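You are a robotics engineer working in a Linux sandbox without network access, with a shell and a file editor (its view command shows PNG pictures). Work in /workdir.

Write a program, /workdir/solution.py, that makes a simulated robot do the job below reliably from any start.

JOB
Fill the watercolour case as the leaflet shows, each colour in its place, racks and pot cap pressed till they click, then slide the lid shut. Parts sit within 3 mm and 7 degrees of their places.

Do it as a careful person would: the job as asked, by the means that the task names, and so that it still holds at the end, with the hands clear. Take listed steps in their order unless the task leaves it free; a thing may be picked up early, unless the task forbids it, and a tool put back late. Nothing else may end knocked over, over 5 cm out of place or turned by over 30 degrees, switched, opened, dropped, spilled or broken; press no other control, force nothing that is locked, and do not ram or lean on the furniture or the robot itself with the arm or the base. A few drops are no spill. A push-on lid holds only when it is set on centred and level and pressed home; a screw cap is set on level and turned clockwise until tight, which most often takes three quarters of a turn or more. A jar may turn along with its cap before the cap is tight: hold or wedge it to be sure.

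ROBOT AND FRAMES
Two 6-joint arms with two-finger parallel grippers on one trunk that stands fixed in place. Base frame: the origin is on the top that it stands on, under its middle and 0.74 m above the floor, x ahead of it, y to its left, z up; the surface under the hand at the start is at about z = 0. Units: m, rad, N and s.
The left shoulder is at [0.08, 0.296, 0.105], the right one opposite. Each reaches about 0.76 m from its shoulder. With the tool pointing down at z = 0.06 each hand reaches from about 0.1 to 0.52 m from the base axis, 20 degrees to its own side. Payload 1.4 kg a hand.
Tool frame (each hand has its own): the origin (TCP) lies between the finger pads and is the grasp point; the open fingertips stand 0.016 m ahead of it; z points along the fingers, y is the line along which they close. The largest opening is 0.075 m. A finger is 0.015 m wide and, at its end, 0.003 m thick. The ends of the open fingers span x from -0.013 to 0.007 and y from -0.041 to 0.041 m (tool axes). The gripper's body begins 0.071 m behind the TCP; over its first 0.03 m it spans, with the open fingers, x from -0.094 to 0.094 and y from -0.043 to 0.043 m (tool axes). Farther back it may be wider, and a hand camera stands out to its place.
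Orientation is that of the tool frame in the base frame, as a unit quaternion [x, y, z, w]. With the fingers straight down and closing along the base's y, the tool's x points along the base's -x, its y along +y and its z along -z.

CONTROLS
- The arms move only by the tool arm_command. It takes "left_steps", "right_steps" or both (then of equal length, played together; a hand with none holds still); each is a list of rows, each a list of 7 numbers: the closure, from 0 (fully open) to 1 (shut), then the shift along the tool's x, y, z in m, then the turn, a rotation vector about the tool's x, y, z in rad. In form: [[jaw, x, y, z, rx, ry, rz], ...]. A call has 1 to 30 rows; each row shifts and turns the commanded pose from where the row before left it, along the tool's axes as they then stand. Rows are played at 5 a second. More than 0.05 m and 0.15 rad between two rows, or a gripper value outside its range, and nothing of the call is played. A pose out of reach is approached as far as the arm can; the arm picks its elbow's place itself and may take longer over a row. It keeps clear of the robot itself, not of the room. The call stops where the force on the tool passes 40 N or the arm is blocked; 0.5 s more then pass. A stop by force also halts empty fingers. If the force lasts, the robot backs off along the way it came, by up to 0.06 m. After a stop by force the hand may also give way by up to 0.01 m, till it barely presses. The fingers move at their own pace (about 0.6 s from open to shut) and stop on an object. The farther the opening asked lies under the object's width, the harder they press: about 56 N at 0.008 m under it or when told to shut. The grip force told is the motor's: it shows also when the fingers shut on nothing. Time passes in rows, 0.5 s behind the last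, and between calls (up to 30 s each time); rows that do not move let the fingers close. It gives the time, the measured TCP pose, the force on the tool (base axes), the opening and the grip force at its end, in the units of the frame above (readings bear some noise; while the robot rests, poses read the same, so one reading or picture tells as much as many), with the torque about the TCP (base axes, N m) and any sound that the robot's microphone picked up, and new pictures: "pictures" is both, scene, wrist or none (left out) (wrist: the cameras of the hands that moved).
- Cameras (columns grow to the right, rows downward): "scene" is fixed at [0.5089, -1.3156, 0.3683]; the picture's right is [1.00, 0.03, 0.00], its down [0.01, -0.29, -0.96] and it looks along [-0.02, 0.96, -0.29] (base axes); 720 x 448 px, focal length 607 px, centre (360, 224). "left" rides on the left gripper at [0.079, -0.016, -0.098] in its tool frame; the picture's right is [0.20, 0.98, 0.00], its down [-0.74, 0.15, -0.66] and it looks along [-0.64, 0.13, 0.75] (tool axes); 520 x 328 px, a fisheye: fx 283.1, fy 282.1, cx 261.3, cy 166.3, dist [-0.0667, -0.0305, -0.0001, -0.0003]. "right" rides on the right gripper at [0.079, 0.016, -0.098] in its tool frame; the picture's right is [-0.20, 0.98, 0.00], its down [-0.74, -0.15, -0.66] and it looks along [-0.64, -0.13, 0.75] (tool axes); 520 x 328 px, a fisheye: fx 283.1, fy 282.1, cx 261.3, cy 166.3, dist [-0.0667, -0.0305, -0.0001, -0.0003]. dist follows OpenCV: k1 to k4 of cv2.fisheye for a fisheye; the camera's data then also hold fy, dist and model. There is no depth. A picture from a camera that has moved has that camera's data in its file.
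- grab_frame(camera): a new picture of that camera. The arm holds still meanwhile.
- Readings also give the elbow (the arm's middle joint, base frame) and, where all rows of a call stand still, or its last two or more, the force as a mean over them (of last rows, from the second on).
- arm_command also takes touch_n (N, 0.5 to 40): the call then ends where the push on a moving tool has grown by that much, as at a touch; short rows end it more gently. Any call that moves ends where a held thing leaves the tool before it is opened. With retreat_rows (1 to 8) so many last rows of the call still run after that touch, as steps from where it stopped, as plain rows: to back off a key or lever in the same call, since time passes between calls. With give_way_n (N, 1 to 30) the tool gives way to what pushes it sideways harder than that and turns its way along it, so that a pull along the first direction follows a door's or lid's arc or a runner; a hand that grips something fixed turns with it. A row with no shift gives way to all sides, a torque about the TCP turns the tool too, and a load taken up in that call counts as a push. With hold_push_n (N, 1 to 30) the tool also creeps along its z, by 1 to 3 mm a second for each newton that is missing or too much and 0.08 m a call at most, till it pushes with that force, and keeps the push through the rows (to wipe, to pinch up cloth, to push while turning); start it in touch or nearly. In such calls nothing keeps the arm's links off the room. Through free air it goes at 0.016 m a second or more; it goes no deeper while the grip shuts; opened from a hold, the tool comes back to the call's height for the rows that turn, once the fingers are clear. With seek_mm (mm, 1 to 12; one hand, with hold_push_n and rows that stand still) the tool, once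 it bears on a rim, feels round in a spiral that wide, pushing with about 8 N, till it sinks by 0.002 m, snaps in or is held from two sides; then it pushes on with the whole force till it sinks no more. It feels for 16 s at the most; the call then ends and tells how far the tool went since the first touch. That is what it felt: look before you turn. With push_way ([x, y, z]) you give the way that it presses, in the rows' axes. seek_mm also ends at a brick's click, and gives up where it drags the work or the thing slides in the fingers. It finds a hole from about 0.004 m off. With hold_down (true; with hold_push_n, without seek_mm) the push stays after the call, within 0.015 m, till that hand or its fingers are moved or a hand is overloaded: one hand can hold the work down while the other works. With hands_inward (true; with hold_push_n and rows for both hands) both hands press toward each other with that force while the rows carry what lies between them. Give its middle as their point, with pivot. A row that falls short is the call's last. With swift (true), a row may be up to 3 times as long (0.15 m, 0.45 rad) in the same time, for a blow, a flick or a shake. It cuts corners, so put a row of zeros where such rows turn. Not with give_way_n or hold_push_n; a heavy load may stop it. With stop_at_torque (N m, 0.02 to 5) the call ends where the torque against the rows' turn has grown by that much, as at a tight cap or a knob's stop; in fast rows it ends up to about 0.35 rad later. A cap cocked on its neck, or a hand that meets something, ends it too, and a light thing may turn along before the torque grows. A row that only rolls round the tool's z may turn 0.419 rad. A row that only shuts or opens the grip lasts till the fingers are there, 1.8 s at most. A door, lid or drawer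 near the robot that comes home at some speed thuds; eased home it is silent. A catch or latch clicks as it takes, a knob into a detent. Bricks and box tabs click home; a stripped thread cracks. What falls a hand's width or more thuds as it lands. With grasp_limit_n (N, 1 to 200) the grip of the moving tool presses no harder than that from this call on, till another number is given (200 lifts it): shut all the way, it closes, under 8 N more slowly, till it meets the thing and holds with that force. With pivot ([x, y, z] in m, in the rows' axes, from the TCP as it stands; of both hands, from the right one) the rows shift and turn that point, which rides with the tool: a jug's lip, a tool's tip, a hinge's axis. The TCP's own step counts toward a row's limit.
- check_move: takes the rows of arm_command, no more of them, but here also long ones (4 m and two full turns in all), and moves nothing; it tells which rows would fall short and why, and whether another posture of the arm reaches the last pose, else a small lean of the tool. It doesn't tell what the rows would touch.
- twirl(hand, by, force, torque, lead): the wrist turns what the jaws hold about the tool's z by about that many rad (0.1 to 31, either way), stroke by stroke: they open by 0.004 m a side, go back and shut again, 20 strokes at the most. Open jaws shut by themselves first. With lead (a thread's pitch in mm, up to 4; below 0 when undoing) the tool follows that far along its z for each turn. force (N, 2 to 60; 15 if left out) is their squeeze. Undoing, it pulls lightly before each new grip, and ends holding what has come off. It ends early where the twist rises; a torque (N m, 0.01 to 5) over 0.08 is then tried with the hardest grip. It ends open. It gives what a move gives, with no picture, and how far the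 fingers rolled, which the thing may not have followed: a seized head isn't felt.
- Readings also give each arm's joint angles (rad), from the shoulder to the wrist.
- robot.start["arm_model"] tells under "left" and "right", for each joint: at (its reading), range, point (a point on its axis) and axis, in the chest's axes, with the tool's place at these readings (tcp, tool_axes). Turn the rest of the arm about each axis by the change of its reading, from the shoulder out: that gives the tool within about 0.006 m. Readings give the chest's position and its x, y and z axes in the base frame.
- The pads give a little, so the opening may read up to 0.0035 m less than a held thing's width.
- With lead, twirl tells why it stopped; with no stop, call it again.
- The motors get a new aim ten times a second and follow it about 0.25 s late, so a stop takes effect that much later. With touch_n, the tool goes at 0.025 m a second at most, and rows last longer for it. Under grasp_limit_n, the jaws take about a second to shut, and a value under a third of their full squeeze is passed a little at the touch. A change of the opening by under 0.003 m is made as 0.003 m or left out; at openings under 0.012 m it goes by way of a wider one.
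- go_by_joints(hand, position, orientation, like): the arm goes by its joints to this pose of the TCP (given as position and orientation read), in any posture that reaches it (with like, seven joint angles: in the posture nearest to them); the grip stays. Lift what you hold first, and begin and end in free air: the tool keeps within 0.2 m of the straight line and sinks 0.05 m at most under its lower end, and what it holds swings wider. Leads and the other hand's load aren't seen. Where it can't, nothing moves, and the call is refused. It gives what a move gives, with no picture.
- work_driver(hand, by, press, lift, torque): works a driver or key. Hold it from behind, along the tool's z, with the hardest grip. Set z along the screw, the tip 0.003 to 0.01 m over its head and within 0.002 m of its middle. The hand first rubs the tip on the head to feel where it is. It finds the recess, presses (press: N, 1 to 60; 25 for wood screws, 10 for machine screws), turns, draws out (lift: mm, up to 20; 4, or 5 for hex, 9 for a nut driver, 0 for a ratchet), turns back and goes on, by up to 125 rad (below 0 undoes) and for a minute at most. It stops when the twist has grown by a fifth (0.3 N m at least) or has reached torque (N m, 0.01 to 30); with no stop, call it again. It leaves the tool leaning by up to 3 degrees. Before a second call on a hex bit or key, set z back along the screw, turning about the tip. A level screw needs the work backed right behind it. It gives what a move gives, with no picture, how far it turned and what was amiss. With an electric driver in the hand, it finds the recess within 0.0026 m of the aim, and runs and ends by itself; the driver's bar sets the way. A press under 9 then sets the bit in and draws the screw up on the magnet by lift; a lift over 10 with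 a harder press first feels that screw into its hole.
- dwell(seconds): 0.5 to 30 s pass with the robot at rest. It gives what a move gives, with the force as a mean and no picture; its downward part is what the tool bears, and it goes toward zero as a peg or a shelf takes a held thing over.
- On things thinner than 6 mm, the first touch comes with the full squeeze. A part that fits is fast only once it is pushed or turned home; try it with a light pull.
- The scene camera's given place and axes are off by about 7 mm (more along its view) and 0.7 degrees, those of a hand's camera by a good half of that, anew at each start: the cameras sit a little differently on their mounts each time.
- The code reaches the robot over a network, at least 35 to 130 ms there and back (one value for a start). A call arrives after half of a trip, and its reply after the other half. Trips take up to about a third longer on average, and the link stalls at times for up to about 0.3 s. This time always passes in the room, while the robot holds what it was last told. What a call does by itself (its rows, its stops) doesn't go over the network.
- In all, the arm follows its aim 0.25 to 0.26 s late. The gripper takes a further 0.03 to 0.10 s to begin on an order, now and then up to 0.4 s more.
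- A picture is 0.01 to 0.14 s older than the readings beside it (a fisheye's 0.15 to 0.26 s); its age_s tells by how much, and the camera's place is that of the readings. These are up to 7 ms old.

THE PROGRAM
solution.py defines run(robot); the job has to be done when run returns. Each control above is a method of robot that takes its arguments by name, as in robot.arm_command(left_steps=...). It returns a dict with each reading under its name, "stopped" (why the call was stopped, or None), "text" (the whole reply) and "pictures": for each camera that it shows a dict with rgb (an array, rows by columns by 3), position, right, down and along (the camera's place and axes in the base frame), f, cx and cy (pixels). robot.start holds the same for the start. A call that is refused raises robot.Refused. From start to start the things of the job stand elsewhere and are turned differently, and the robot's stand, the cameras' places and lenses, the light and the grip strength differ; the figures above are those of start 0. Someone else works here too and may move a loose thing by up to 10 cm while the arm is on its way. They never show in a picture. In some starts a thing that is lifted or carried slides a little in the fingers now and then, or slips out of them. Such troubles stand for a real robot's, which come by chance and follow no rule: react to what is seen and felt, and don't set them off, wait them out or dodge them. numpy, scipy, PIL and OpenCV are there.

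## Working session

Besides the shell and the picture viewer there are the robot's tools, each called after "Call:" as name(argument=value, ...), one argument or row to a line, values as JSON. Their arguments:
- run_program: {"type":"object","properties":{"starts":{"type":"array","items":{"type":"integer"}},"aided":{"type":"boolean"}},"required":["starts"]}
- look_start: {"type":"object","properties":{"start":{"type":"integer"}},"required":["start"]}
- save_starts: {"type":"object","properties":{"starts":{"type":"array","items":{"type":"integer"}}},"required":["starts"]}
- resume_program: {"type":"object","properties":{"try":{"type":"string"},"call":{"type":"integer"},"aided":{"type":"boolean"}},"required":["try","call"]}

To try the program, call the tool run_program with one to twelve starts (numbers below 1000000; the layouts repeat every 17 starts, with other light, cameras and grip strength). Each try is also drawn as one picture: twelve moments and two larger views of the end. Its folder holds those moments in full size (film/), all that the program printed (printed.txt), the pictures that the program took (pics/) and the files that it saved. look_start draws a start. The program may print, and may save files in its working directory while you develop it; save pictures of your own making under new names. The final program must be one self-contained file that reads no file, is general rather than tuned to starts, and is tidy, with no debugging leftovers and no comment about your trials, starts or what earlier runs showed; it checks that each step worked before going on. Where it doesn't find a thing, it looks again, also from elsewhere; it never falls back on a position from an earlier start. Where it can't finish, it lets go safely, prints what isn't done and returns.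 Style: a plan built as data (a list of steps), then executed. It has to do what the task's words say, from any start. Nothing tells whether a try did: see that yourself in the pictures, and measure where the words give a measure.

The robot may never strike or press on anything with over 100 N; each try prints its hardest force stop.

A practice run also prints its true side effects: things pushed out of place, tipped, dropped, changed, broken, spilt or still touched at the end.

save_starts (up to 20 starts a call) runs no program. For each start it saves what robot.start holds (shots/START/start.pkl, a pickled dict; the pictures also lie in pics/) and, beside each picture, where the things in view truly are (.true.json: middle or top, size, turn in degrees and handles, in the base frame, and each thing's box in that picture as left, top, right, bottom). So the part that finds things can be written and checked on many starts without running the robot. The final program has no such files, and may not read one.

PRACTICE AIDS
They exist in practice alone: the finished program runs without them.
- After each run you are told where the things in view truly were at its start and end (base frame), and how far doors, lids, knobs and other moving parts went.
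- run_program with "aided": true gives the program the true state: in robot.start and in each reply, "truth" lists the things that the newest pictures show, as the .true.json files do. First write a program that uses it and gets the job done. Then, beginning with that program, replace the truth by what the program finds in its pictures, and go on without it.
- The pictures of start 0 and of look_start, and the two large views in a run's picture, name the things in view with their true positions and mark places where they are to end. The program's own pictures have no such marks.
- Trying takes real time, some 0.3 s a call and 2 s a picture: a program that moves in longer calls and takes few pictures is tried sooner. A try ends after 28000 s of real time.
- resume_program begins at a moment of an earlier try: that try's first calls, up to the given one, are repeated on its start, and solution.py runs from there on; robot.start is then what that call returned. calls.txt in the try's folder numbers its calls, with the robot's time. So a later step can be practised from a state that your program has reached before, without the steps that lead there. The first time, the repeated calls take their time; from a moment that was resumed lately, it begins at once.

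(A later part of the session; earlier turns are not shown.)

View /workdir/pics/a.png

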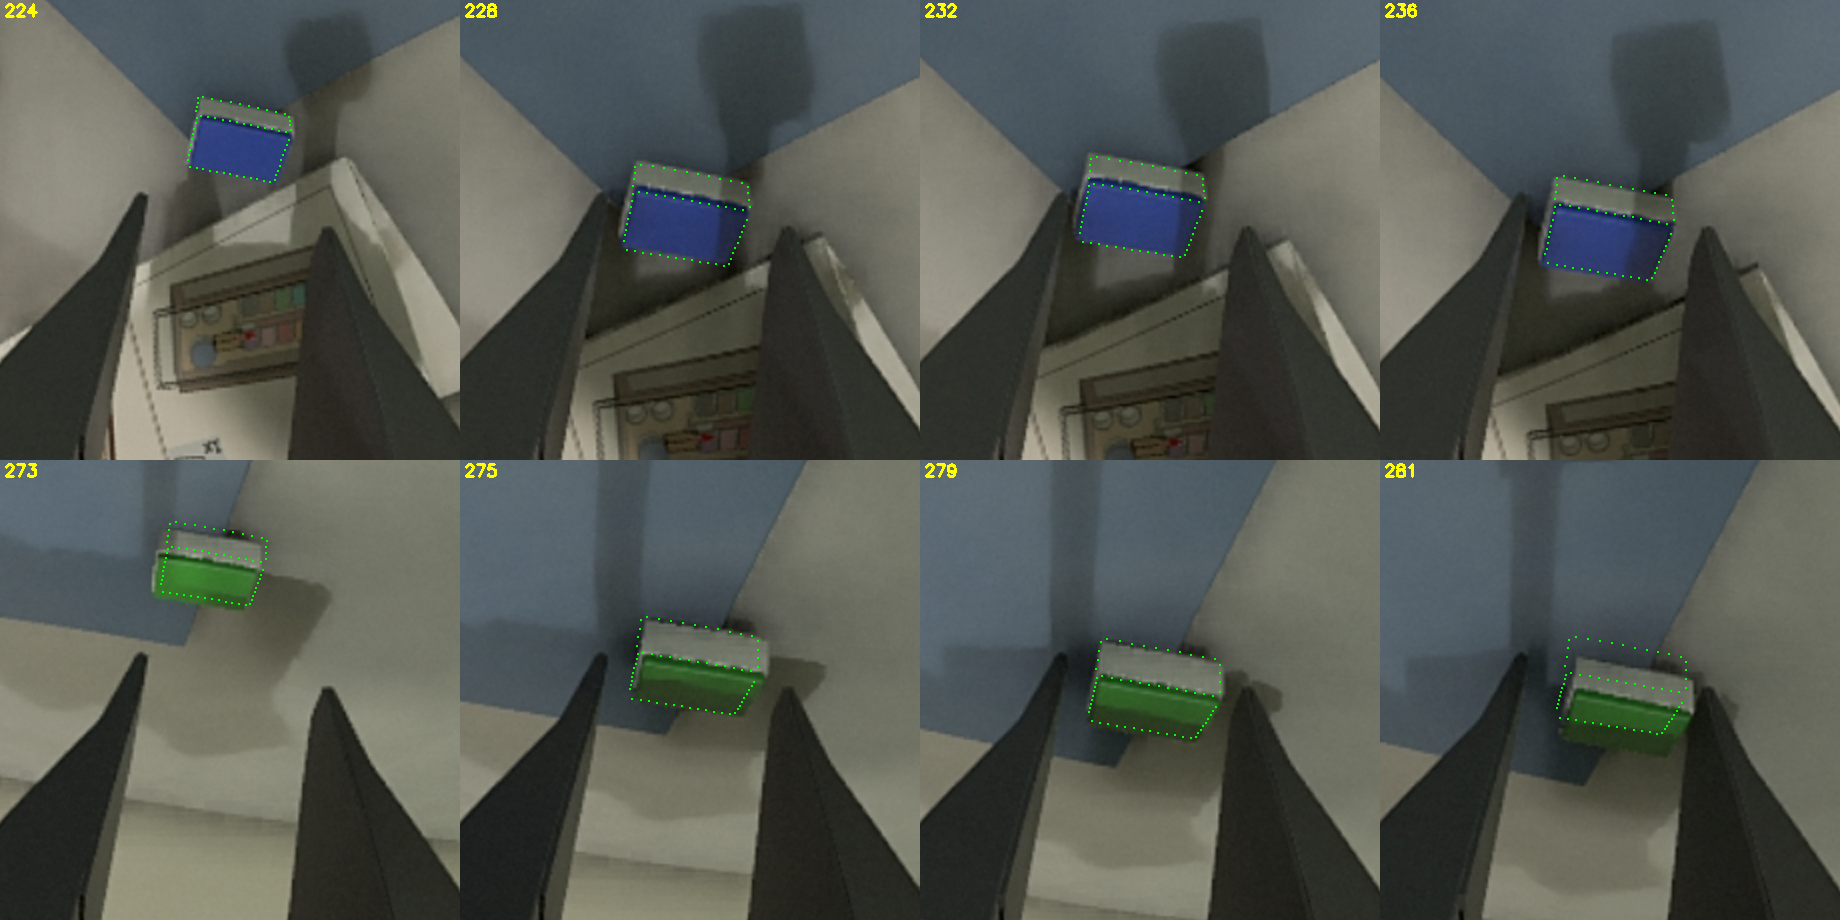

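```bash
cd /workdir && wc -l src/*.py dev.py x4.py && cat build.sh
```

```text
  235 src/a_geometry.py
  426 src/b_vision.py
  127 src/c_scene.py
  161 src/d_arm.py
   92 src/e_calibration.py
  134 src/f_parts.py
  154 src/g_room.py
   91 src/h_survey.py
  105 src/i_find.py
  123 src/j_grasps.py
  230 src/k_worker.py
   13 src/l_plan.py
   75 dev.py
    9 x4.py
 1975 total
#!/bin/bash
# build.sh [extra files]: lib.py = all of src; solution.py = src + extras
cd /workdir; cat src/*.py > lib.py; cat src/*.py "$@" > solution.py
```

```bash
cd /workdir && cat src/a_geometry.py src/b_vision.py src/d_arm.py
```

```text
"""Fill the watercolour case as its leaflet shows and slide the lid shut.

The hand cameras do the measuring: wire models of the case and its parts are fitted to the edges
in their pictures, which also calibrates the soft arms. The job is the list PLAN at the end.
Poses are 4 x 4 matrices in the base frame; a part's origin is the middle of its underside.
"""
from copy import copy
from dataclasses import dataclass
from functools import cache

import cv2
import numpy as np
from scipy.linalg import block_diag
from scipy.spatial.transform import Rotation

MM = 0.001
DEG = np.pi / 180
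UP = np.array([0.0, 0.0, 1.0])


class Trouble(Exception):
    """A step did not work out."""


# ---------------------------------------------------------------- poses (most take stacks of them)

def pose(at=(0, 0, 0), turn=None):
    at = np.asarray(at, float)
    T = np.tile(np.eye(4), at.shape[:-1] + (1, 1))
    T[..., :3, 3] = at
    if turn is not None:
        T[..., :3, :3] = turn
    return T


def shift(x=0.0, y=0.0, z=0.0):
    return pose(np.stack(np.broadcast_arrays(x, y, z), -1))


def spin(axis, angle):
    T = np.tile(np.eye(4), np.shape(angle) + (1, 1))
    a, b = (axis + 1) % 3, (axis + 2) % 3
    T[..., a, a] = T[..., b, b] = np.cos(angle)
    T[..., b, a] = np.sin(angle)
    T[..., a, b] = -np.sin(angle)
    return T


def rot_x(angle):
    return spin(0, angle)


def rot_y(angle):
    return spin(1, angle)


def rot_z(angle):
    return spin(2, angle)


def rot(vector):
    return pose(turn=cv2.Rodrigues(np.array(vector, float))[0])


def flat(x, y, yaw, z=0.0):
    return shift(x, y, z) @ rot_z(yaw)


def inv(T):
    turn = np.swapaxes(T[..., :3, :3], -1, -2)
    return pose(-(turn @ T[..., :3, 3:])[..., 0], turn)


def apply(T, points):
    moved = np.asarray(points) @ np.swapaxes(T[..., :3, :3], -1, -2)
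    return moved + (T[..., :3, 3] if np.ndim(points) == 1 else T[..., None, :3, 3])


def rotvec(T):
    return Rotation.from_matrix(T[..., :3, :3]).as_rotvec()


def nudge(T, step):
    """T shifted by step[:3] and turned about its own origin by step[3:], in base axes."""
    return pose(T[:3, 3] + step[:3], rot(step[3:])[:3, :3] @ T[:3, :3])


def between(A, B):
    """The nudge that takes A to B."""
    return np.concatenate([B[..., :3, 3] - A[..., :3, 3], rotvec(B @ inv(A))], -1)


def yaw_of(T):
    return np.arctan2(T[..., 1, 0], T[..., 0, 0])


def tilt_of(T):
    return np.arccos(np.clip(T[..., 2, 2], -1, 1))


def level(T, z=0.0):
    return flat(*T[:2, 3], yaw_of(T), z)


def levelled(T):
    """T turned the short way so that one of its axes stands upright."""
    axis = np.abs(T[2, :3]).argmax()
    way = np.cross(T[:3, axis] * np.sign(T[2, axis]), UP)
    return nudge(T, np.r_[0, 0, 0, unit(way) * np.arcsin(norm(way))])


def wrap(angle, period=2 * np.pi):
    return (angle + period / 2) % period - period / 2


def norm(v):
    return np.sqrt((np.asarray(v) ** 2).sum(-1))


def unit(v):
    return v / (norm(v)[..., None] + 1e-12)


def ramp(value, low, high):
    return np.clip((value - low) / (high - low), 0, 1)


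def combinations(*choices):
    """Every combination of the choices, as one flat array for each."""
    return [grid.ravel() for grid in np.meshgrid(*choices, indexing="ij")]


def box_distance(points, low, high):
    """Signed distance of points from an axis-aligned box."""
    d = np.maximum(np.asarray(low) - points, points - np.asarray(high))
    return norm(np.maximum(d, 0)) + np.minimum(d.max(-1), 0)


def ball_gap(balls, others):
    """The least gap between two sets of balls (x, y, z, radius)."""
    apart = norm(balls[..., :, None, :3] - others[..., None, :, :3])
    return (apart - balls[..., :, None, 3] - others[..., None, :, 3]).min((-1, -2))


def placed(T, balls):
    centres = apply(T, balls[:, :3])
    return np.concatenate([centres, np.broadcast_to(balls[:, 3:], centres.shape[:-1] + (1,))], -1)


DOWN = rot_y(np.pi)


# ---------------------------------------------------------------- arm kinematics
# Joints: base yaw, shoulder, elbow, wrist pitch, wrist yaw, roll; the same signs for both arms.

SHOULDER, UPPER_ARM, FOREARM, WRIST = 0.02, 0.264, (0.245, 0.06), 0.074
TOOL = np.array([0.044, 0.0, 0.1662])
JOINT_LOW = np.array([-2.58, -1.53, 0.25, -1.535, -1.53, -2.055])
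JOINT_HIGH = np.array([2.58, 2.05, 3.05, 1.535, 1.53, 2.055])
JOINT_AXES = (2, 1, 1, 1, 0, 2)


def links(root, q):
    """The frames that the six joints turn, and the tool's."""
    q = np.moveaxis(q, -1, 0)
    base = pose(root) @ rot_z(q[0])
    shoulder = base @ shift(SHOULDER) @ rot_y(q[1])
    elbow = shoulder @ shift(z=UPPER_ARM) @ rot_y(q[2] - np.pi / 2)
    pitch = elbow @ shift(FOREARM[0], 0, FOREARM[1]) @ rot_y(q[3] - np.pi / 2)
    centre = pitch @ shift(z=-WRIST) @ rot_x(q[4])
    roll = centre @ rot_z(q[5])
    return base, shoulder, elbow, pitch, centre, roll, roll @ DOWN @ pose(TOOL)


def forward(root, q):
    return links(root, q)[-1]


def inverse(root, T):
    """Joint angles for a tool pose; not a number where it is too far away."""
    centre = apply(T, -TOOL) - root
    yaw = np.arctan2(centre[..., 1], centre[..., 0])
    M = rot_z(-yaw) @ T @ DOWN
    pitch = np.arctan2(M[..., 0, 2], M[..., 2, 2])
    r = norm(centre[..., :2]) - SHOULDER + WRIST * np.sin(pitch)
    z = centre[..., 2] + WRIST * np.cos(pitch)
    fore = np.hypot(*FOREARM)
    cosine = (r * r + z * z - UPPER_ARM ** 2 - fore ** 2) / (2 * UPPER_ARM * fore)
    bend = np.where(np.abs(cosine) <= 1, np.arccos(np.clip(cosine, -1, 1)), np.nan)
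    shoulder = np.arctan2(r, z) - np.arctan2(fore * np.sin(bend), UPPER_ARM + fore * cosine)
    elbow = bend + np.arctan2(FOREARM[1], FOREARM[0])
    return np.stack([yaw, shoulder, elbow, pitch - shoulder - elbow + np.pi,
                     -np.arcsin(np.clip(M[..., 1, 2], -1, 1)), np.arctan2(M[..., 1, 0], M[..., 1, 1])], -1)


def twists(frames, axes, point):
    """As columns, the nudges of a point that turns about an axis of each frame give."""
    return np.array([[*np.cross(F[:3, axis], point - F[:3, 3]), *F[:3, axis]] for F, axis in zip(frames, axes)]).T


def jacobian(root, q, point):
    return twists(links(root, q), JOINT_AXES, point)


# The robot as balls (x, y, z, radius). The hand's are in the tool frame, a finger's y from its pad.
FINGER_BALLS = MM * np.array([
    [4.5, 1.3, 14, 2], [-3, 1.3, 14, 2], [4.5, 2, 6, 2.5], [-8, 2, 6, 2.5], [4, 2.5, -2, 3],
    [-11, 2.5, -2, 3], [3, 3.5, -11, 4], [-14, 3.5, -11, 4], [2, 5.5, -21, 6], [-18, 5.5, -21, 6],
    [0, 8, -32, 8], [-22, 8, -32, 8], [-3, 11, -45, 11], [-27, 11, -45, 11],
    [-3, 12, -60, 12], [-45, 11, -50, 11], [-65, 12, -61, 12], [-83, 12, -66, 11]])
BODY_BALLS = MM * np.array(
    [[x, y, -80, 12] for x in (0, -28, -56, -83) for y in (-33, 0, 33)]
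    + [[-44, 0, z, 36] for z in (-112, -140, -170)] + [[x, 0, -108, 10] for x in (5, 30, 55)])
CAMERA_BALL = MM * np.array([87, 0, -107, 21])
HAND_OUTLINE = MM * np.array([[0, 0, -20, 55], [-45, 0, -80, 65], [-44, 0, -150, 42], [20, 0, -95, 50], [85, 0, -107, 40]])
UPPER_BALLS = np.array([[0, 0, z, 0.04] for z in np.linspace(0, UPPER_ARM, 7)])
FORE_BALLS = np.array([[x, 0, FOREARM[1], 0.038] for x in np.linspace(0.03, FOREARM[0], 6)])
MOTOR_BALLS = np.array([[0.035, 0, -WRIST, 0.038], [0.072, 0, -WRIST, 0.04]])
PILLAR_BALLS = np.array([[0, 0, -0.09, 0.038], [0, 0, -0.06, 0.038]])
MAST_BALLS = np.array([[0, 0, 0.015, 0.052], [0, 0, 0.06, 0.045]]
                      + [[-0.31 * s, 0, 0.07 + 0.95 * s, 0.026] for s in np.arange(0.03, 0.75, 0.035)])


def hand_balls(side, gap):
    camera = CAMERA_BALL + (0, -0.018 * side, 0, 0)
    return np.vstack([(FINGER_BALLS + (0, gap / 2, 0, 0)) * (1, s, 1, 1) for s in (1, -1)]
                     + [BODY_BALLS, camera])


def arm_balls(root, q):
    """Balls round the pillar and upper arm, balls round the forearm and wrist, and the tool pose."""
    base, shoulder, elbow, pitch, _, _, tool = links(root, q)
    upper = np.concatenate([placed(base, PILLAR_BALLS), placed(shoulder, UPPER_BALLS)], -2)
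    return upper, np.concatenate([placed(elbow, FORE_BALLS), placed(pitch, MOTOR_BALLS)], -2), tool

# ---------------------------------------------------------------- pictures

class View:
    """A picture, its lens, the camera's pose T and the pixels that show nothing of use."""

    def __init__(self, picture):
        self.rgb = np.asarray(picture["rgb"])
        self.focal = np.array([picture["f"], picture.get("fy", picture["f"])])
        self.centre = np.array([picture["cx"], picture["cy"]])
        self.dist = picture.get("dist")
        axes = np.array([picture["right"], picture["down"], picture["along"]]).T
        self.T = pose(picture["position"], Rotation.from_matrix(axes).as_matrix())
        rows, columns = np.indices(self.rgb.shape[:2])
        self.off_lens = np.zeros(self.rgb.shape[:2], bool)
        if self.dist is not None:
            self.off_lens = np.hypot(columns - self.centre[0], rows - self.centre[1]) > 0.88 * self.focal[0]
        self.blocked = self.off_lens.copy()
        self.gain = np.ones(3, np.float32)
        self._tone = None

    @property
    def eye(self):
        return self.T[:3, 3]

    @property
    def tone(self):
        """The white-balanced picture on a square-root scale, on which grain is about even."""
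        if self._tone is None:
            smooth = cv2.GaussianBlur(self.rgb.astype(np.float32), (0, 0), 0.6)
            self._tone = np.sqrt(smooth * self.gain + 4)
        return self._tone

    def balance(self, gain):
        self.gain, self._tone = np.float32(gain), None

    def project(self, points):
        local = (points - self.T[:3, 3]) @ self.T[:3, :3]
        if self.dist is None:
            return local[..., :2] / np.maximum(local[..., 2:], 1e-3) * self.focal + self.centre
        radius = np.hypot(local[..., 0], local[..., 1]) + 1e-12
        angle = np.arctan2(radius, local[..., 2])
        bent = np.minimum(angle, 1.2) ** 2
        bent = angle * np.polyval([*self.dist[::-1], 1], bent)
        return local[..., :2] * (bent / radius)[..., None] * self.focal + self.centre

    def sees(self, pixels, blocked=None):
        blocked = self.blocked if blocked is None else blocked
        u, v = np.round(pixels[..., 0]).astype(int), np.round(pixels[..., 1]).astype(int)
        height, width = blocked.shape
        inside = (u > 1) & (u < width - 2) & (v > 1) & (v < height - 2)
        return inside & ~blocked[np.clip(v, 0, height - 1), np.clip(u, 0, width - 1)]

    def cover(self, hulls, margin=2):
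        """The pixels covered by convex bodies, each given by its corners."""
        mask = np.zeros(self.blocked.shape, np.uint8)
        for corners in hulls:
            points = (corners[:, None] + np.linspace(0, 1, 5)[:, None, None, None]
                      * (corners[None] - corners[:, None])).reshape(-1, 3)
            points = points[unit(points - self.eye) @ self.T[:3, 2] > 0.2]
            if len(points) > 2:
                cv2.fillConvexPoly(mask, cv2.convexHull(np.int32(self.project(points) + 0.5)), 1)
        return cv2.dilate(mask, np.ones((2 * margin + 1,) * 2, np.uint8)) > 0

    def without(self, hulls):
        """The same view with these convex bodies in the way."""
        view = copy(self)
        view._tone, view.blocked = self.tone, self.blocked | self.cover(hulls, 1)
        return view

    def cover_balls(self, balls):
        mask = np.zeros(self.blocked.shape, np.uint8)
        rays = balls[:, :3] - self.eye
        for ball, ray, pixel in zip(balls, rays, self.project(balls[:, :3])):
            if unit(ray) @ self.T[:3, 2] > 0.3:
                radius = int(1.25 * self.focal[0] * ball[3] / norm(ray)) + 3
                cv2.circle(mask, (int(pixel[0]), int(pixel[1])), radius, 1, -1)
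        return mask > 0


def sample(image, pixels, how=cv2.INTER_LINEAR):
    grid = np.float32(pixels if pixels.ndim == 3 else pixels[None])
    values = cv2.remap(image, grid[..., 0], grid[..., 1], how, borderMode=cv2.BORDER_REPLICATE)
    return values if pixels.ndim == 3 else values[0]


def warmth(tone):
    """Log of red over blue: above zero on wood, below it on the boards."""
    return 2 * np.log(tone[..., 0] / tone[..., 2])


def likeness(tone, colour):
    """From 0 to 1, how much pixels look like a colour, lit or in shadow."""
    ratio = 2 * np.log(tone / colour)
    light = ratio.mean(-1, keepdims=True)
    spread = 0.12 + 0.35 * np.std(2 * np.log(colour))
    return np.exp(-((ratio - light) ** 2).mean(-1) / (2 * spread ** 2) - light[..., 0] ** 2 / (2 * 0.55 ** 2))


# ---------------------------------------------------------------- wire models
# A wire is an array of rows (point, tangent, look). Seen from outside, the face that an edge
# bounds lies to the left of its tangent, and the look tells how that face shows against the rest.

ANY, BRIGHT, DARK, LINE, PAINTED, WARM, COOL = range(7)


def edge(a, b, look=ANY, step=4.0):
    """Samples along a straight edge given in mm."""
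    a, b = np.array(a, float), np.array(b, float)
    count = max(2, int(round(norm(b - a) / step)))
    along = (np.arange(count)[:, None] + 0.5) / count
    return np.c_[MM * (a + along * (b - a)), np.tile(unit(b - a), (count, 1)), np.full(count, look)]


def loop(corners, look, step=4.0):
    return np.vstack([edge(a, b, look, step) for a, b in zip(corners, np.roll(corners, -1, 0))])


def rectangle(half_x, half_y, z, x=0.0, y=0.0):
    return np.array([[x + i * half_x, y + j * half_y, z] for i, j in ((1, -1), (1, 1), (-1, 1), (-1, -1))])


def ring(radius, z, look, x=0.0, y=0.0, count=32):
    c, s = np.cos(np.arange(count) * 2 * np.pi / count), np.sin(np.arange(count) * 2 * np.pi / count)
    return np.c_[MM * (x + radius * c), MM * (y + radius * s), np.full(count, MM * z), -s, c, 0 * c, np.full(count, look)]


def facing(wire, eye):
    """Which samples of a level, anticlockwise outline lie on sides that the eye sees."""
    return (np.cross(wire[:, 3:6], UP) * (eye - wire[:, :3])).sum(1) > 0


def silhouette(half_x, half_y, low, high, eye, look, step):
    """The level edges that outline an upright box: low on the near sides, high on the far ones."""
    wire = loop(rectangle(half_x, half_y, high), look, step)
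    wire[facing(wire, eye), 2] = MM * low
    return wire


def behind(points, eye, boxes):
    """Which points are hidden from the eye by any of the boxes (low, high; mm)."""
    way = eye - points
    way[np.abs(way) < 1e-9] = 1e-9
    hidden = np.zeros(len(points), bool)
    for low, high in boxes:
        a, b = (MM * (np.array(low) + 0.2) - points) / way, (MM * (np.array(high) - 0.2) - points) / way
        hidden |= np.minimum(np.maximum(a, b).min(1), 1) > np.maximum(np.minimum(a, b).max(1), 0)
    return hidden


def box_corners(low, high):
    return np.array([[x, y, z] for x in (low[0], high[0]) for y in (low[1], high[1]) for z in (low[2], high[2])])


# The case in mm: x runs to its open end, y to the row of warm colours.
CASE_LENGTH, CASE_WIDTH, CASE_HEIGHT = 128, 75, 51
< truncated lines 391-534 >
..., 41, 64.5, 80


def brush_wire(eye, up=UP):
    """The outline of the handle, ferrule and hair; the origin lies on the axis, x runs to the tip."""
    side = BRUSH_RADIUS * unit(np.cross(eye, (1, 0, 0)))
    top = BRUSH_RADIUS * unit(eye * (0, 1, 1))
    butt, neck, end, tip = np.outer([BRUSH_BUTT + BRUSH_RADIUS, BRUSH_NECK, BRUSH_FERRULE, BRUSH_TIP - 3], (1, 0, 0))
    away = BRUSH_RADIUS * unit(np.cross(eye - MM * butt, side))
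    return np.vstack([edge(butt - side, neck - side, PAINTED), edge(neck + side, butt + side, PAINTED),
                      edge(neck + top - 0.5 * side, neck + top + 0.5 * side, PAINTED, 0.7),
                      edge(butt + away + 0.25 * side, butt + away - 0.25 * side, PAINTED, 0.6),
                      edge(neck - side, end - side), edge(end + side, neck + side),
                      edge(end - side, tip - 0.4 * side, WARM, 1.5), edge(tip + 0.4 * side, end + side, WARM, 1.5)])


LID, LID_LINE, HANDLE = (123.5, 68.5, 4.4), (118.5, 61.6), (22, 7, 21)


def lid_wire(eye, up=UP):
    return np.vstack([loop(rectangle(*LID_LINE, LID[2]), LINE, 4), loop(rectangle(*HANDLE), ANY, 2)])


# A finger's outline in mm from its pad: down the outer front edge, over the tip, up the back of the pad.
FINGER_EDGES = np.array([[[7, 21.6, -45], [7, 7.45, -11.1]], [[7, 7.45, -11.1], [7, 2.8, 15]],
                         [[7, 2.5, 16], [7, 0, 16]], [[-13.7, 0, 5], [-39, 0, -33]]])


def finger_wire(gap, eye):
    wires, gap = [], gap if gap > 0.0005 else -0.002
    for sign in (1, -1):
        pad_shown = gap > 0.02 and sign * eye[1] < gap / 2 - 0.012
        for ends, step in zip(FINGER_EDGES[:3 + pad_shown], (2.1, 2.1, 0.5, 2.7)):
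            wires.append(edge(*((ends + (0, gap / MM / 2, 0)) * (1, sign, 1))[::sign], DARK, step))
    return np.vstack(wires)


def finger_hulls(gap):
    tip = [[7, 0, 16], [7, 2.7, 16], [-6.5, 0, 16], [-6.5, 2.7, 16]]
    knee = [[7, 0, -11], [7, 7.5, -11], [-24.5, 0, -11], [-24.5, 7.5, -11]]
    root = [[7, 0, -70], [7, 25, -70], [7, 23.5, -49], [-61, 0, -65], [-61, 20, -65]]
    hulls = [(np.array(piece) + (0, gap / MM / 2, 0)) * (1, sign, 1)
             for piece in (tip + knee, knee + root) for sign in (1, -1)]
    return [MM * hull for hull in hulls + [box_corners((-90, -62, -85), (7, 62, -61))]]


# ---------------------------------------------------------------- fitting a wire to a picture

@dataclass
class Fit:
    T: np.ndarray
    score: float        # share of the visible samples that lie on an edge
    count: int          # visible samples
    info: np.ndarray    # what the picture alone tells about a nudge of T


def edge_strength(view, pixels, normals, looks, reach, blocked, paint):
    """Edges of the right look across each sample: their offsets in pixels and strengths, 0 to 1."""
    coarse = max(1.0, reach / 8)
    steps = np.arange(-reach - 2.5 * coarse, reach + 2.6 * coarse, 0.5 * coarse)
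    line = pixels[:, None] + steps[:, None] * normals[:, None]
    along = normals[:, None, ::-1] * (1.3, -1.3)
    profile = sum(sample(view.tone, line + k * along, cv2.INTER_CUBIC) for k in (-1, 0, 1)) / 3
    profile = np.maximum(profile, 1)
    change = profile[:, 5:-3] - profile[:, 3:-5]
    grey = profile.mean(2)
    inner, outer = profile[:, 8:], profile[:, :-8]
    size, rise = norm(change) / np.sqrt(3), change.mean(2)
    strength, trust = size.copy(), np.ones_like(size)
    for look in np.unique(looks):
        rows = looks == look
        if look in (BRIGHT, DARK):
            strength[rows] = rise[rows] * (1 if look == BRIGHT else -1)
        elif look == LINE:
            ridge = grey[rows, 4:-4] - 0.5 * (grey[rows, 8:] + grey[rows, :-8])
            sides = grey[rows, 4:-4] - np.maximum(grey[rows, 8:], grey[rows, :-8])
            strength[rows], trust[rows] = ridge, ramp(sides / np.maximum(ridge, 0.01), -0.3, 0.3)
        elif look == PAINTED and paint is not None:
            like = likeness(inner[rows], paint)
            trust[rows] = like * ramp(like - likeness(outer[rows], paint), -0.2, 0.15)
        elif look in (WARM, COOL):
            mask = ramp((1 if look == WARM else -1) * warmth(profile[rows]), 0.1, 0.35)
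            strength[rows] = 2 * (mask[:, 5:-3] - mask[:, 3:-5])
    free = view.sees(line, blocked)
    free = free[:, 2:-6] & free[:, 6:-2]
    before, here, after = strength[:, :-2], strength[:, 1:-1], strength[:, 2:]
    peak = (here > before) & (here >= after) & (here > 0.06) & free[:, 1:-1]
    offsets = steps[5:-5] + 0.25 * coarse * (before - after) / np.minimum(before - 2 * here + after, -1e-9)
    here = np.maximum(here, 0)
    return np.where(peak, offsets, 0), peak * trust[:, 1:-1] * here ** 2 / (here ** 2 + 0.2 ** 2)


def fit(view, wire_of, T, spread, reaches=(8, 5, 3, 2), paint=None, blocked=None, hidden=None, start=None):
    """The pose near T at which a wire lies on the picture's edges.

    spread holds the doubt in T as six deviations or as a covariance, both for a nudge.
    """
    blocked = view.blocked if blocked is None else blocked
    prior = np.diag(1 / np.square(spread)) if np.ndim(spread) == 1 else np.linalg.inv(spread)
    now = T if start is None else start
    for reach in np.repeat(reaches, 2):
        wire = wire_of(apply(inv(now), view.eye), now[2, :3])
        points = apply(now, wire[:, :3])
        pixels = view.project(points)
        shown = view.sees(pixels, blocked)
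        if hidden is not None:
            shown &= ~hidden(points, view.eye)
        if shown.sum() < 6:
            return Fit(now, 0.0, 0, np.zeros((6, 6)))
        wire, points, pixels = wire[shown], points[shown], pixels[shown]
        slopes = np.stack([view.project(points + 1e-5 * e) - pixels for e in np.eye(3)], 2) / 1e-5
        tangents = unit(np.einsum("nij,nj->ni", slopes, wire[:, 3:6] @ now[:3, :3].T))
        normals = tangents[:, ::-1] * (1, -1)
        across = np.einsum("ni,nij->nj", normals, slopes)
        J = np.c_[across, np.cross(points - now[:3, 3], across)]
        offsets, strengths = edge_strength(view, pixels, normals, wire[:, 6], reach + 1, blocked, paint)
        step, rows, moved = np.zeros(6), np.arange(len(J)), between(T, now)
        for _ in range(5):
            misses = offsets - (J @ step)[:, None]
            weights = strengths * np.exp(-0.5 * (misses / (reach / 2.5)) ** 2)
            best = weights.argmax(1)
            weight = weights[rows, best] / (0.3 + 0.1 * reach) ** 2
            info = J.T @ (J * weight[:, None])
            step = np.linalg.solve(info + prior, J.T @ (weight * offsets[rows, best]) - prior @ moved)
        now = nudge(now, step)
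    return Fit(now, float(weights[rows, best].mean()), len(J), info)




# ---------------------------------------------------------------- one arm

FULL_GAP = 0.075
PAD = np.array([0.00075, 0, 0.0125])    # the point of the pads that takes a part, in the tool frame
PLAY = 0.001 * np.array([3.5, 1, 0.5, 2.5, 3.5, 2])      # a link trails its motor by this much
STIFFNESS = np.array([80, 80, 80, 10, 10, 10])           # of the motors, in N m per rad
FRICTION = 0.001 * np.array([5, 17, 12, 14, 14, 14])     # a motor trails its aim by this much
OFFSETS, SAG, MOUNT = slice(0, 6), slice(6, 9), slice(9, 15)
ERROR_DOUBT = np.array([0.03] + [0.05] * 5 + [0.03] * 3 + [0.004] * 3 + [0.012] * 3)


def levers(q):
    """How far out the hand hangs from the shoulder, the elbow and the wrist, in the joints' places."""
    slope = q[..., 1] + q[..., 2] - np.pi / 2
    wrist = -0.13 * np.sin(slope + q[..., 3] - np.pi / 2)
    elbow = wrist + FOREARM[0] * np.cos(slope) + FOREARM[1] * np.sin(slope)
    return np.stack([elbow + UPPER_ARM * np.sin(q[..., 1]), elbow, wrist], -1)


class Arm:
    """An arm with what is known of its errors. Joint angles are the links' true ones unless named motor or aim."""

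    def __init__(self, robot, name):
        self.robot, self.name, self.side = robot, name, 1 if name == "left" else -1
        points = robot.start["arm_model"][name]["point"]
        self.root = np.round(robot.start["chest position"], 2) * (1, 1, 0) + (*points[0][:2], robot.start["chest position"][2])
        self.errors = np.zeros(len(ERROR_DOUBT))
        self.motor, self.way = None, np.zeros(6)
        self.read(robot.start)
        self.nominal_mount = inv(forward(self.root, self.motor)) @ View(robot.start["pictures"][name]).T
        self.aim, self.synced = self.motor.copy(), False
        self.opening, self.stopped = self.gap, None
        self.held = self.hold = None    # the part in the fingers, and its pose in the tool frame
        self.gain = np.ones(3)          # the camera's white balance
        self.probe = View(robot.start["pictures"][name])    # to try out what a picture would show
        self.probe.T = self.mount
        self.probe.blocked |= self.probe.cover([np.vstack(finger_hulls(gap)[:4]) for gap in (0, FULL_GAP)] + finger_hulls(0)[4:], 4)
        self.probe.blocked[:12] = self.probe.blocked[-12:] = True

    def read(self, reply):
        j, s = reply[self.name + "_joint angles"], self.side
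        motor = np.array([-s * j[0], j[1], j[3], j[4], s * (j[5] - np.pi / 2), s * j[6]])
        position = forward(self.root, motor)[:3, 3]
        J = jacobian(self.root, motor, position)[:3]
        motor += J.T @ np.linalg.solve(J @ J.T + 0.02 * np.eye(3), reply[self.name + "_position"] - position)
        if self.motor is not None:
            self.way = np.clip(self.way + (motor - self.motor) / np.maximum(PLAY, 0.002), -1, 1)
        self.motor, self.reply = motor, reply
        self.gap = reply[self.name + "_finger_gap"]
        self.force = np.array(reply[self.name + "_contact_force"])

    def bend(self, q):
        """True minus motor angles, without the play."""
        bend = np.zeros(np.shape(q)) + self.errors[OFFSETS]
        bend[..., 1:4] += self.errors[SAG] * levers(q)
        return bend

    def joints(self, motor, way):
        return motor + self.bend(motor) - PLAY * way

    @property
    def q(self):
        return self.joints(self.motor, self.way)

    @property
    def tool(self):
        return forward(self.root, self.q)

    @property
    def mount(self):
        return nudge(self.nominal_mount, self.errors[MOUNT])

    def slack(self, q):
        """How far the motors stay from their limits at these angles; -1 where there are none."""
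        motor = q - self.bend(q)
        return np.nan_to_num(np.minimum(motor - JOINT_LOW, JOINT_HIGH - motor).min(-1), nan=-1)

    def balls(self):
        upper, fore, tool = arm_balls(self.root, self.q)
        return np.vstack([upper, fore, placed(tool, hand_balls(self.side, self.gap))])

    def outline(self, q):
        """Fewer and larger balls round the arm at some angles."""
        upper, fore, tool = arm_balls(self.root, q)
        return np.vstack([upper, fore, placed(tool, HAND_OUTLINE)])

    def sync(self):
        """Aim the motors at where they stand, so that their aim is known again."""
        motor = np.clip(self.motor, JOINT_LOW + 0.01, JOINT_HIGH - 0.01)
        T = forward(self.root, motor)
        self.read(self.robot.go_by_joints(hand=self.name, position=T[:3, 3].tolist(),
                                          orientation=Rotation.from_matrix(T[:3, :3]).as_quat().tolist()))
        self.aim, self.synced = motor, True

    def play(self, aims, pace=0.04, still=0, **options):
        """Lead the motors' aim through a list of angles, by at most pace metres a row."""
        path = [self.aim]
        for aim in np.clip(np.reshape(aims, (-1, 6)), JOINT_LOW, JOINT_HIGH):
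            poses = forward(self.root, np.linspace(path[-1], aim, 9))
            steps = between(poses[:-1], poses[1:])
            count = 8 * max(norm(steps[:, :3]).max() / pace, norm(steps[:, 3:]).max() / min(0.135, 5 * pace))
            path += list(np.linspace(path[-1], aim, int(count) + 2)[1:])
        poses = forward(self.root, np.array(path + path[-1:] * still))
        steps = inv(poses[:-1]) @ poses[1:]
        rows = np.c_[np.full(len(steps), np.clip(1 - self.opening / FULL_GAP, 0, 1)), steps[:, :3, 3], rotvec(steps)]
        for first in range(0, len(rows), 30):
            reply = self.robot.arm_command(**{self.name + "_steps": rows[first:first + 30].tolist()}, **options)
            self.read(reply)
            self.aim, self.stopped = path[min(first + 30, len(path) - 1)], reply["stopped"]
            if self.stopped or np.abs(self.aim - self.motor).max() > 0.35:
                self.aim, self.synced = self.motor.copy(), False
                raise Trouble(f"the {self.name} arm was stopped: {self.stopped or 'it fell short'}")

    def follow(self, path, pace=0.04, still=1, **options):
        """Lead the links through a list of angles, aiming ahead of them by the friction and the play."""
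        aims, last, lead = [], self.q, np.clip(self.aim - self.motor, -FRICTION, FRICTION) + PLAY * self.way
        for q in path:
            lead = np.where(np.abs(q - last) > 0.002, np.sign(q - last) * (FRICTION + PLAY), lead)
            last = np.where(np.abs(q - last) > 0.002, q, last)
            aims.append(q - self.bend(q - self.bend(q)) + lead)
        self.play(aims, pace, still, **options)

    def glide(self, *targets, pace=0.012, **options):
        """Lead the tool along straight lines through poses."""
        poses = [self.tool]
        for T in targets:
            start, step = poses[-1], between(poses[-1], T)
            shares = np.linspace(0, 1, 2 + int(max(norm(step[:3]), 0.15 * norm(step[3:])) / max(0.9 * pace, 0.005)))
            poses += [nudge(start, share * step) for share in shares[1:]]
        path = inverse(self.root, np.array(poses[1:]))
        if np.isnan(path).any():
            raise Trouble(f"the {self.name} arm can't reach")
        self.follow(path, pace, **options)

    def push(self, force, point=PAD, **options):
        """Aim the motors so that a point of the tool bears on what it touches with a force."""
        torques = jacobian(self.root, self.q, apply(self.tool, point))[:3].T @ force
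        self.play([self.motor + torques / STIFFNESS + FRICTION * np.clip(torques / STIFFNESS / FRICTION, -1, 1)], **options)

    def grip(self, opening, **options):
        self.opening = opening
        self.play([], still=2, **options)

    def look(self, bodies):
        """A picture, in which the balls bodies stand in the way."""
        view = View(self.robot.grab_frame(camera=self.name)["pictures"][self.name])
        view.arm, view.motor, view.way, view.gap, view.bodies = self, self.motor, self.way, self.gap, bodies
        self.locate(view)
        self.mask(view)
        return view

    def locate(self, view):
        view.tool = forward(self.root, self.joints(view.motor, view.way))
        view.T = view.tool @ self.mount

    def mask(self, view):
        view.balance(self.gain)
        fingers = view.cover([apply(view.tool, hull) for hull in finger_hulls(view.gap)], 3)
        view.blocked = view.off_lens | fingers | view.cover_balls(view.bodies)
```

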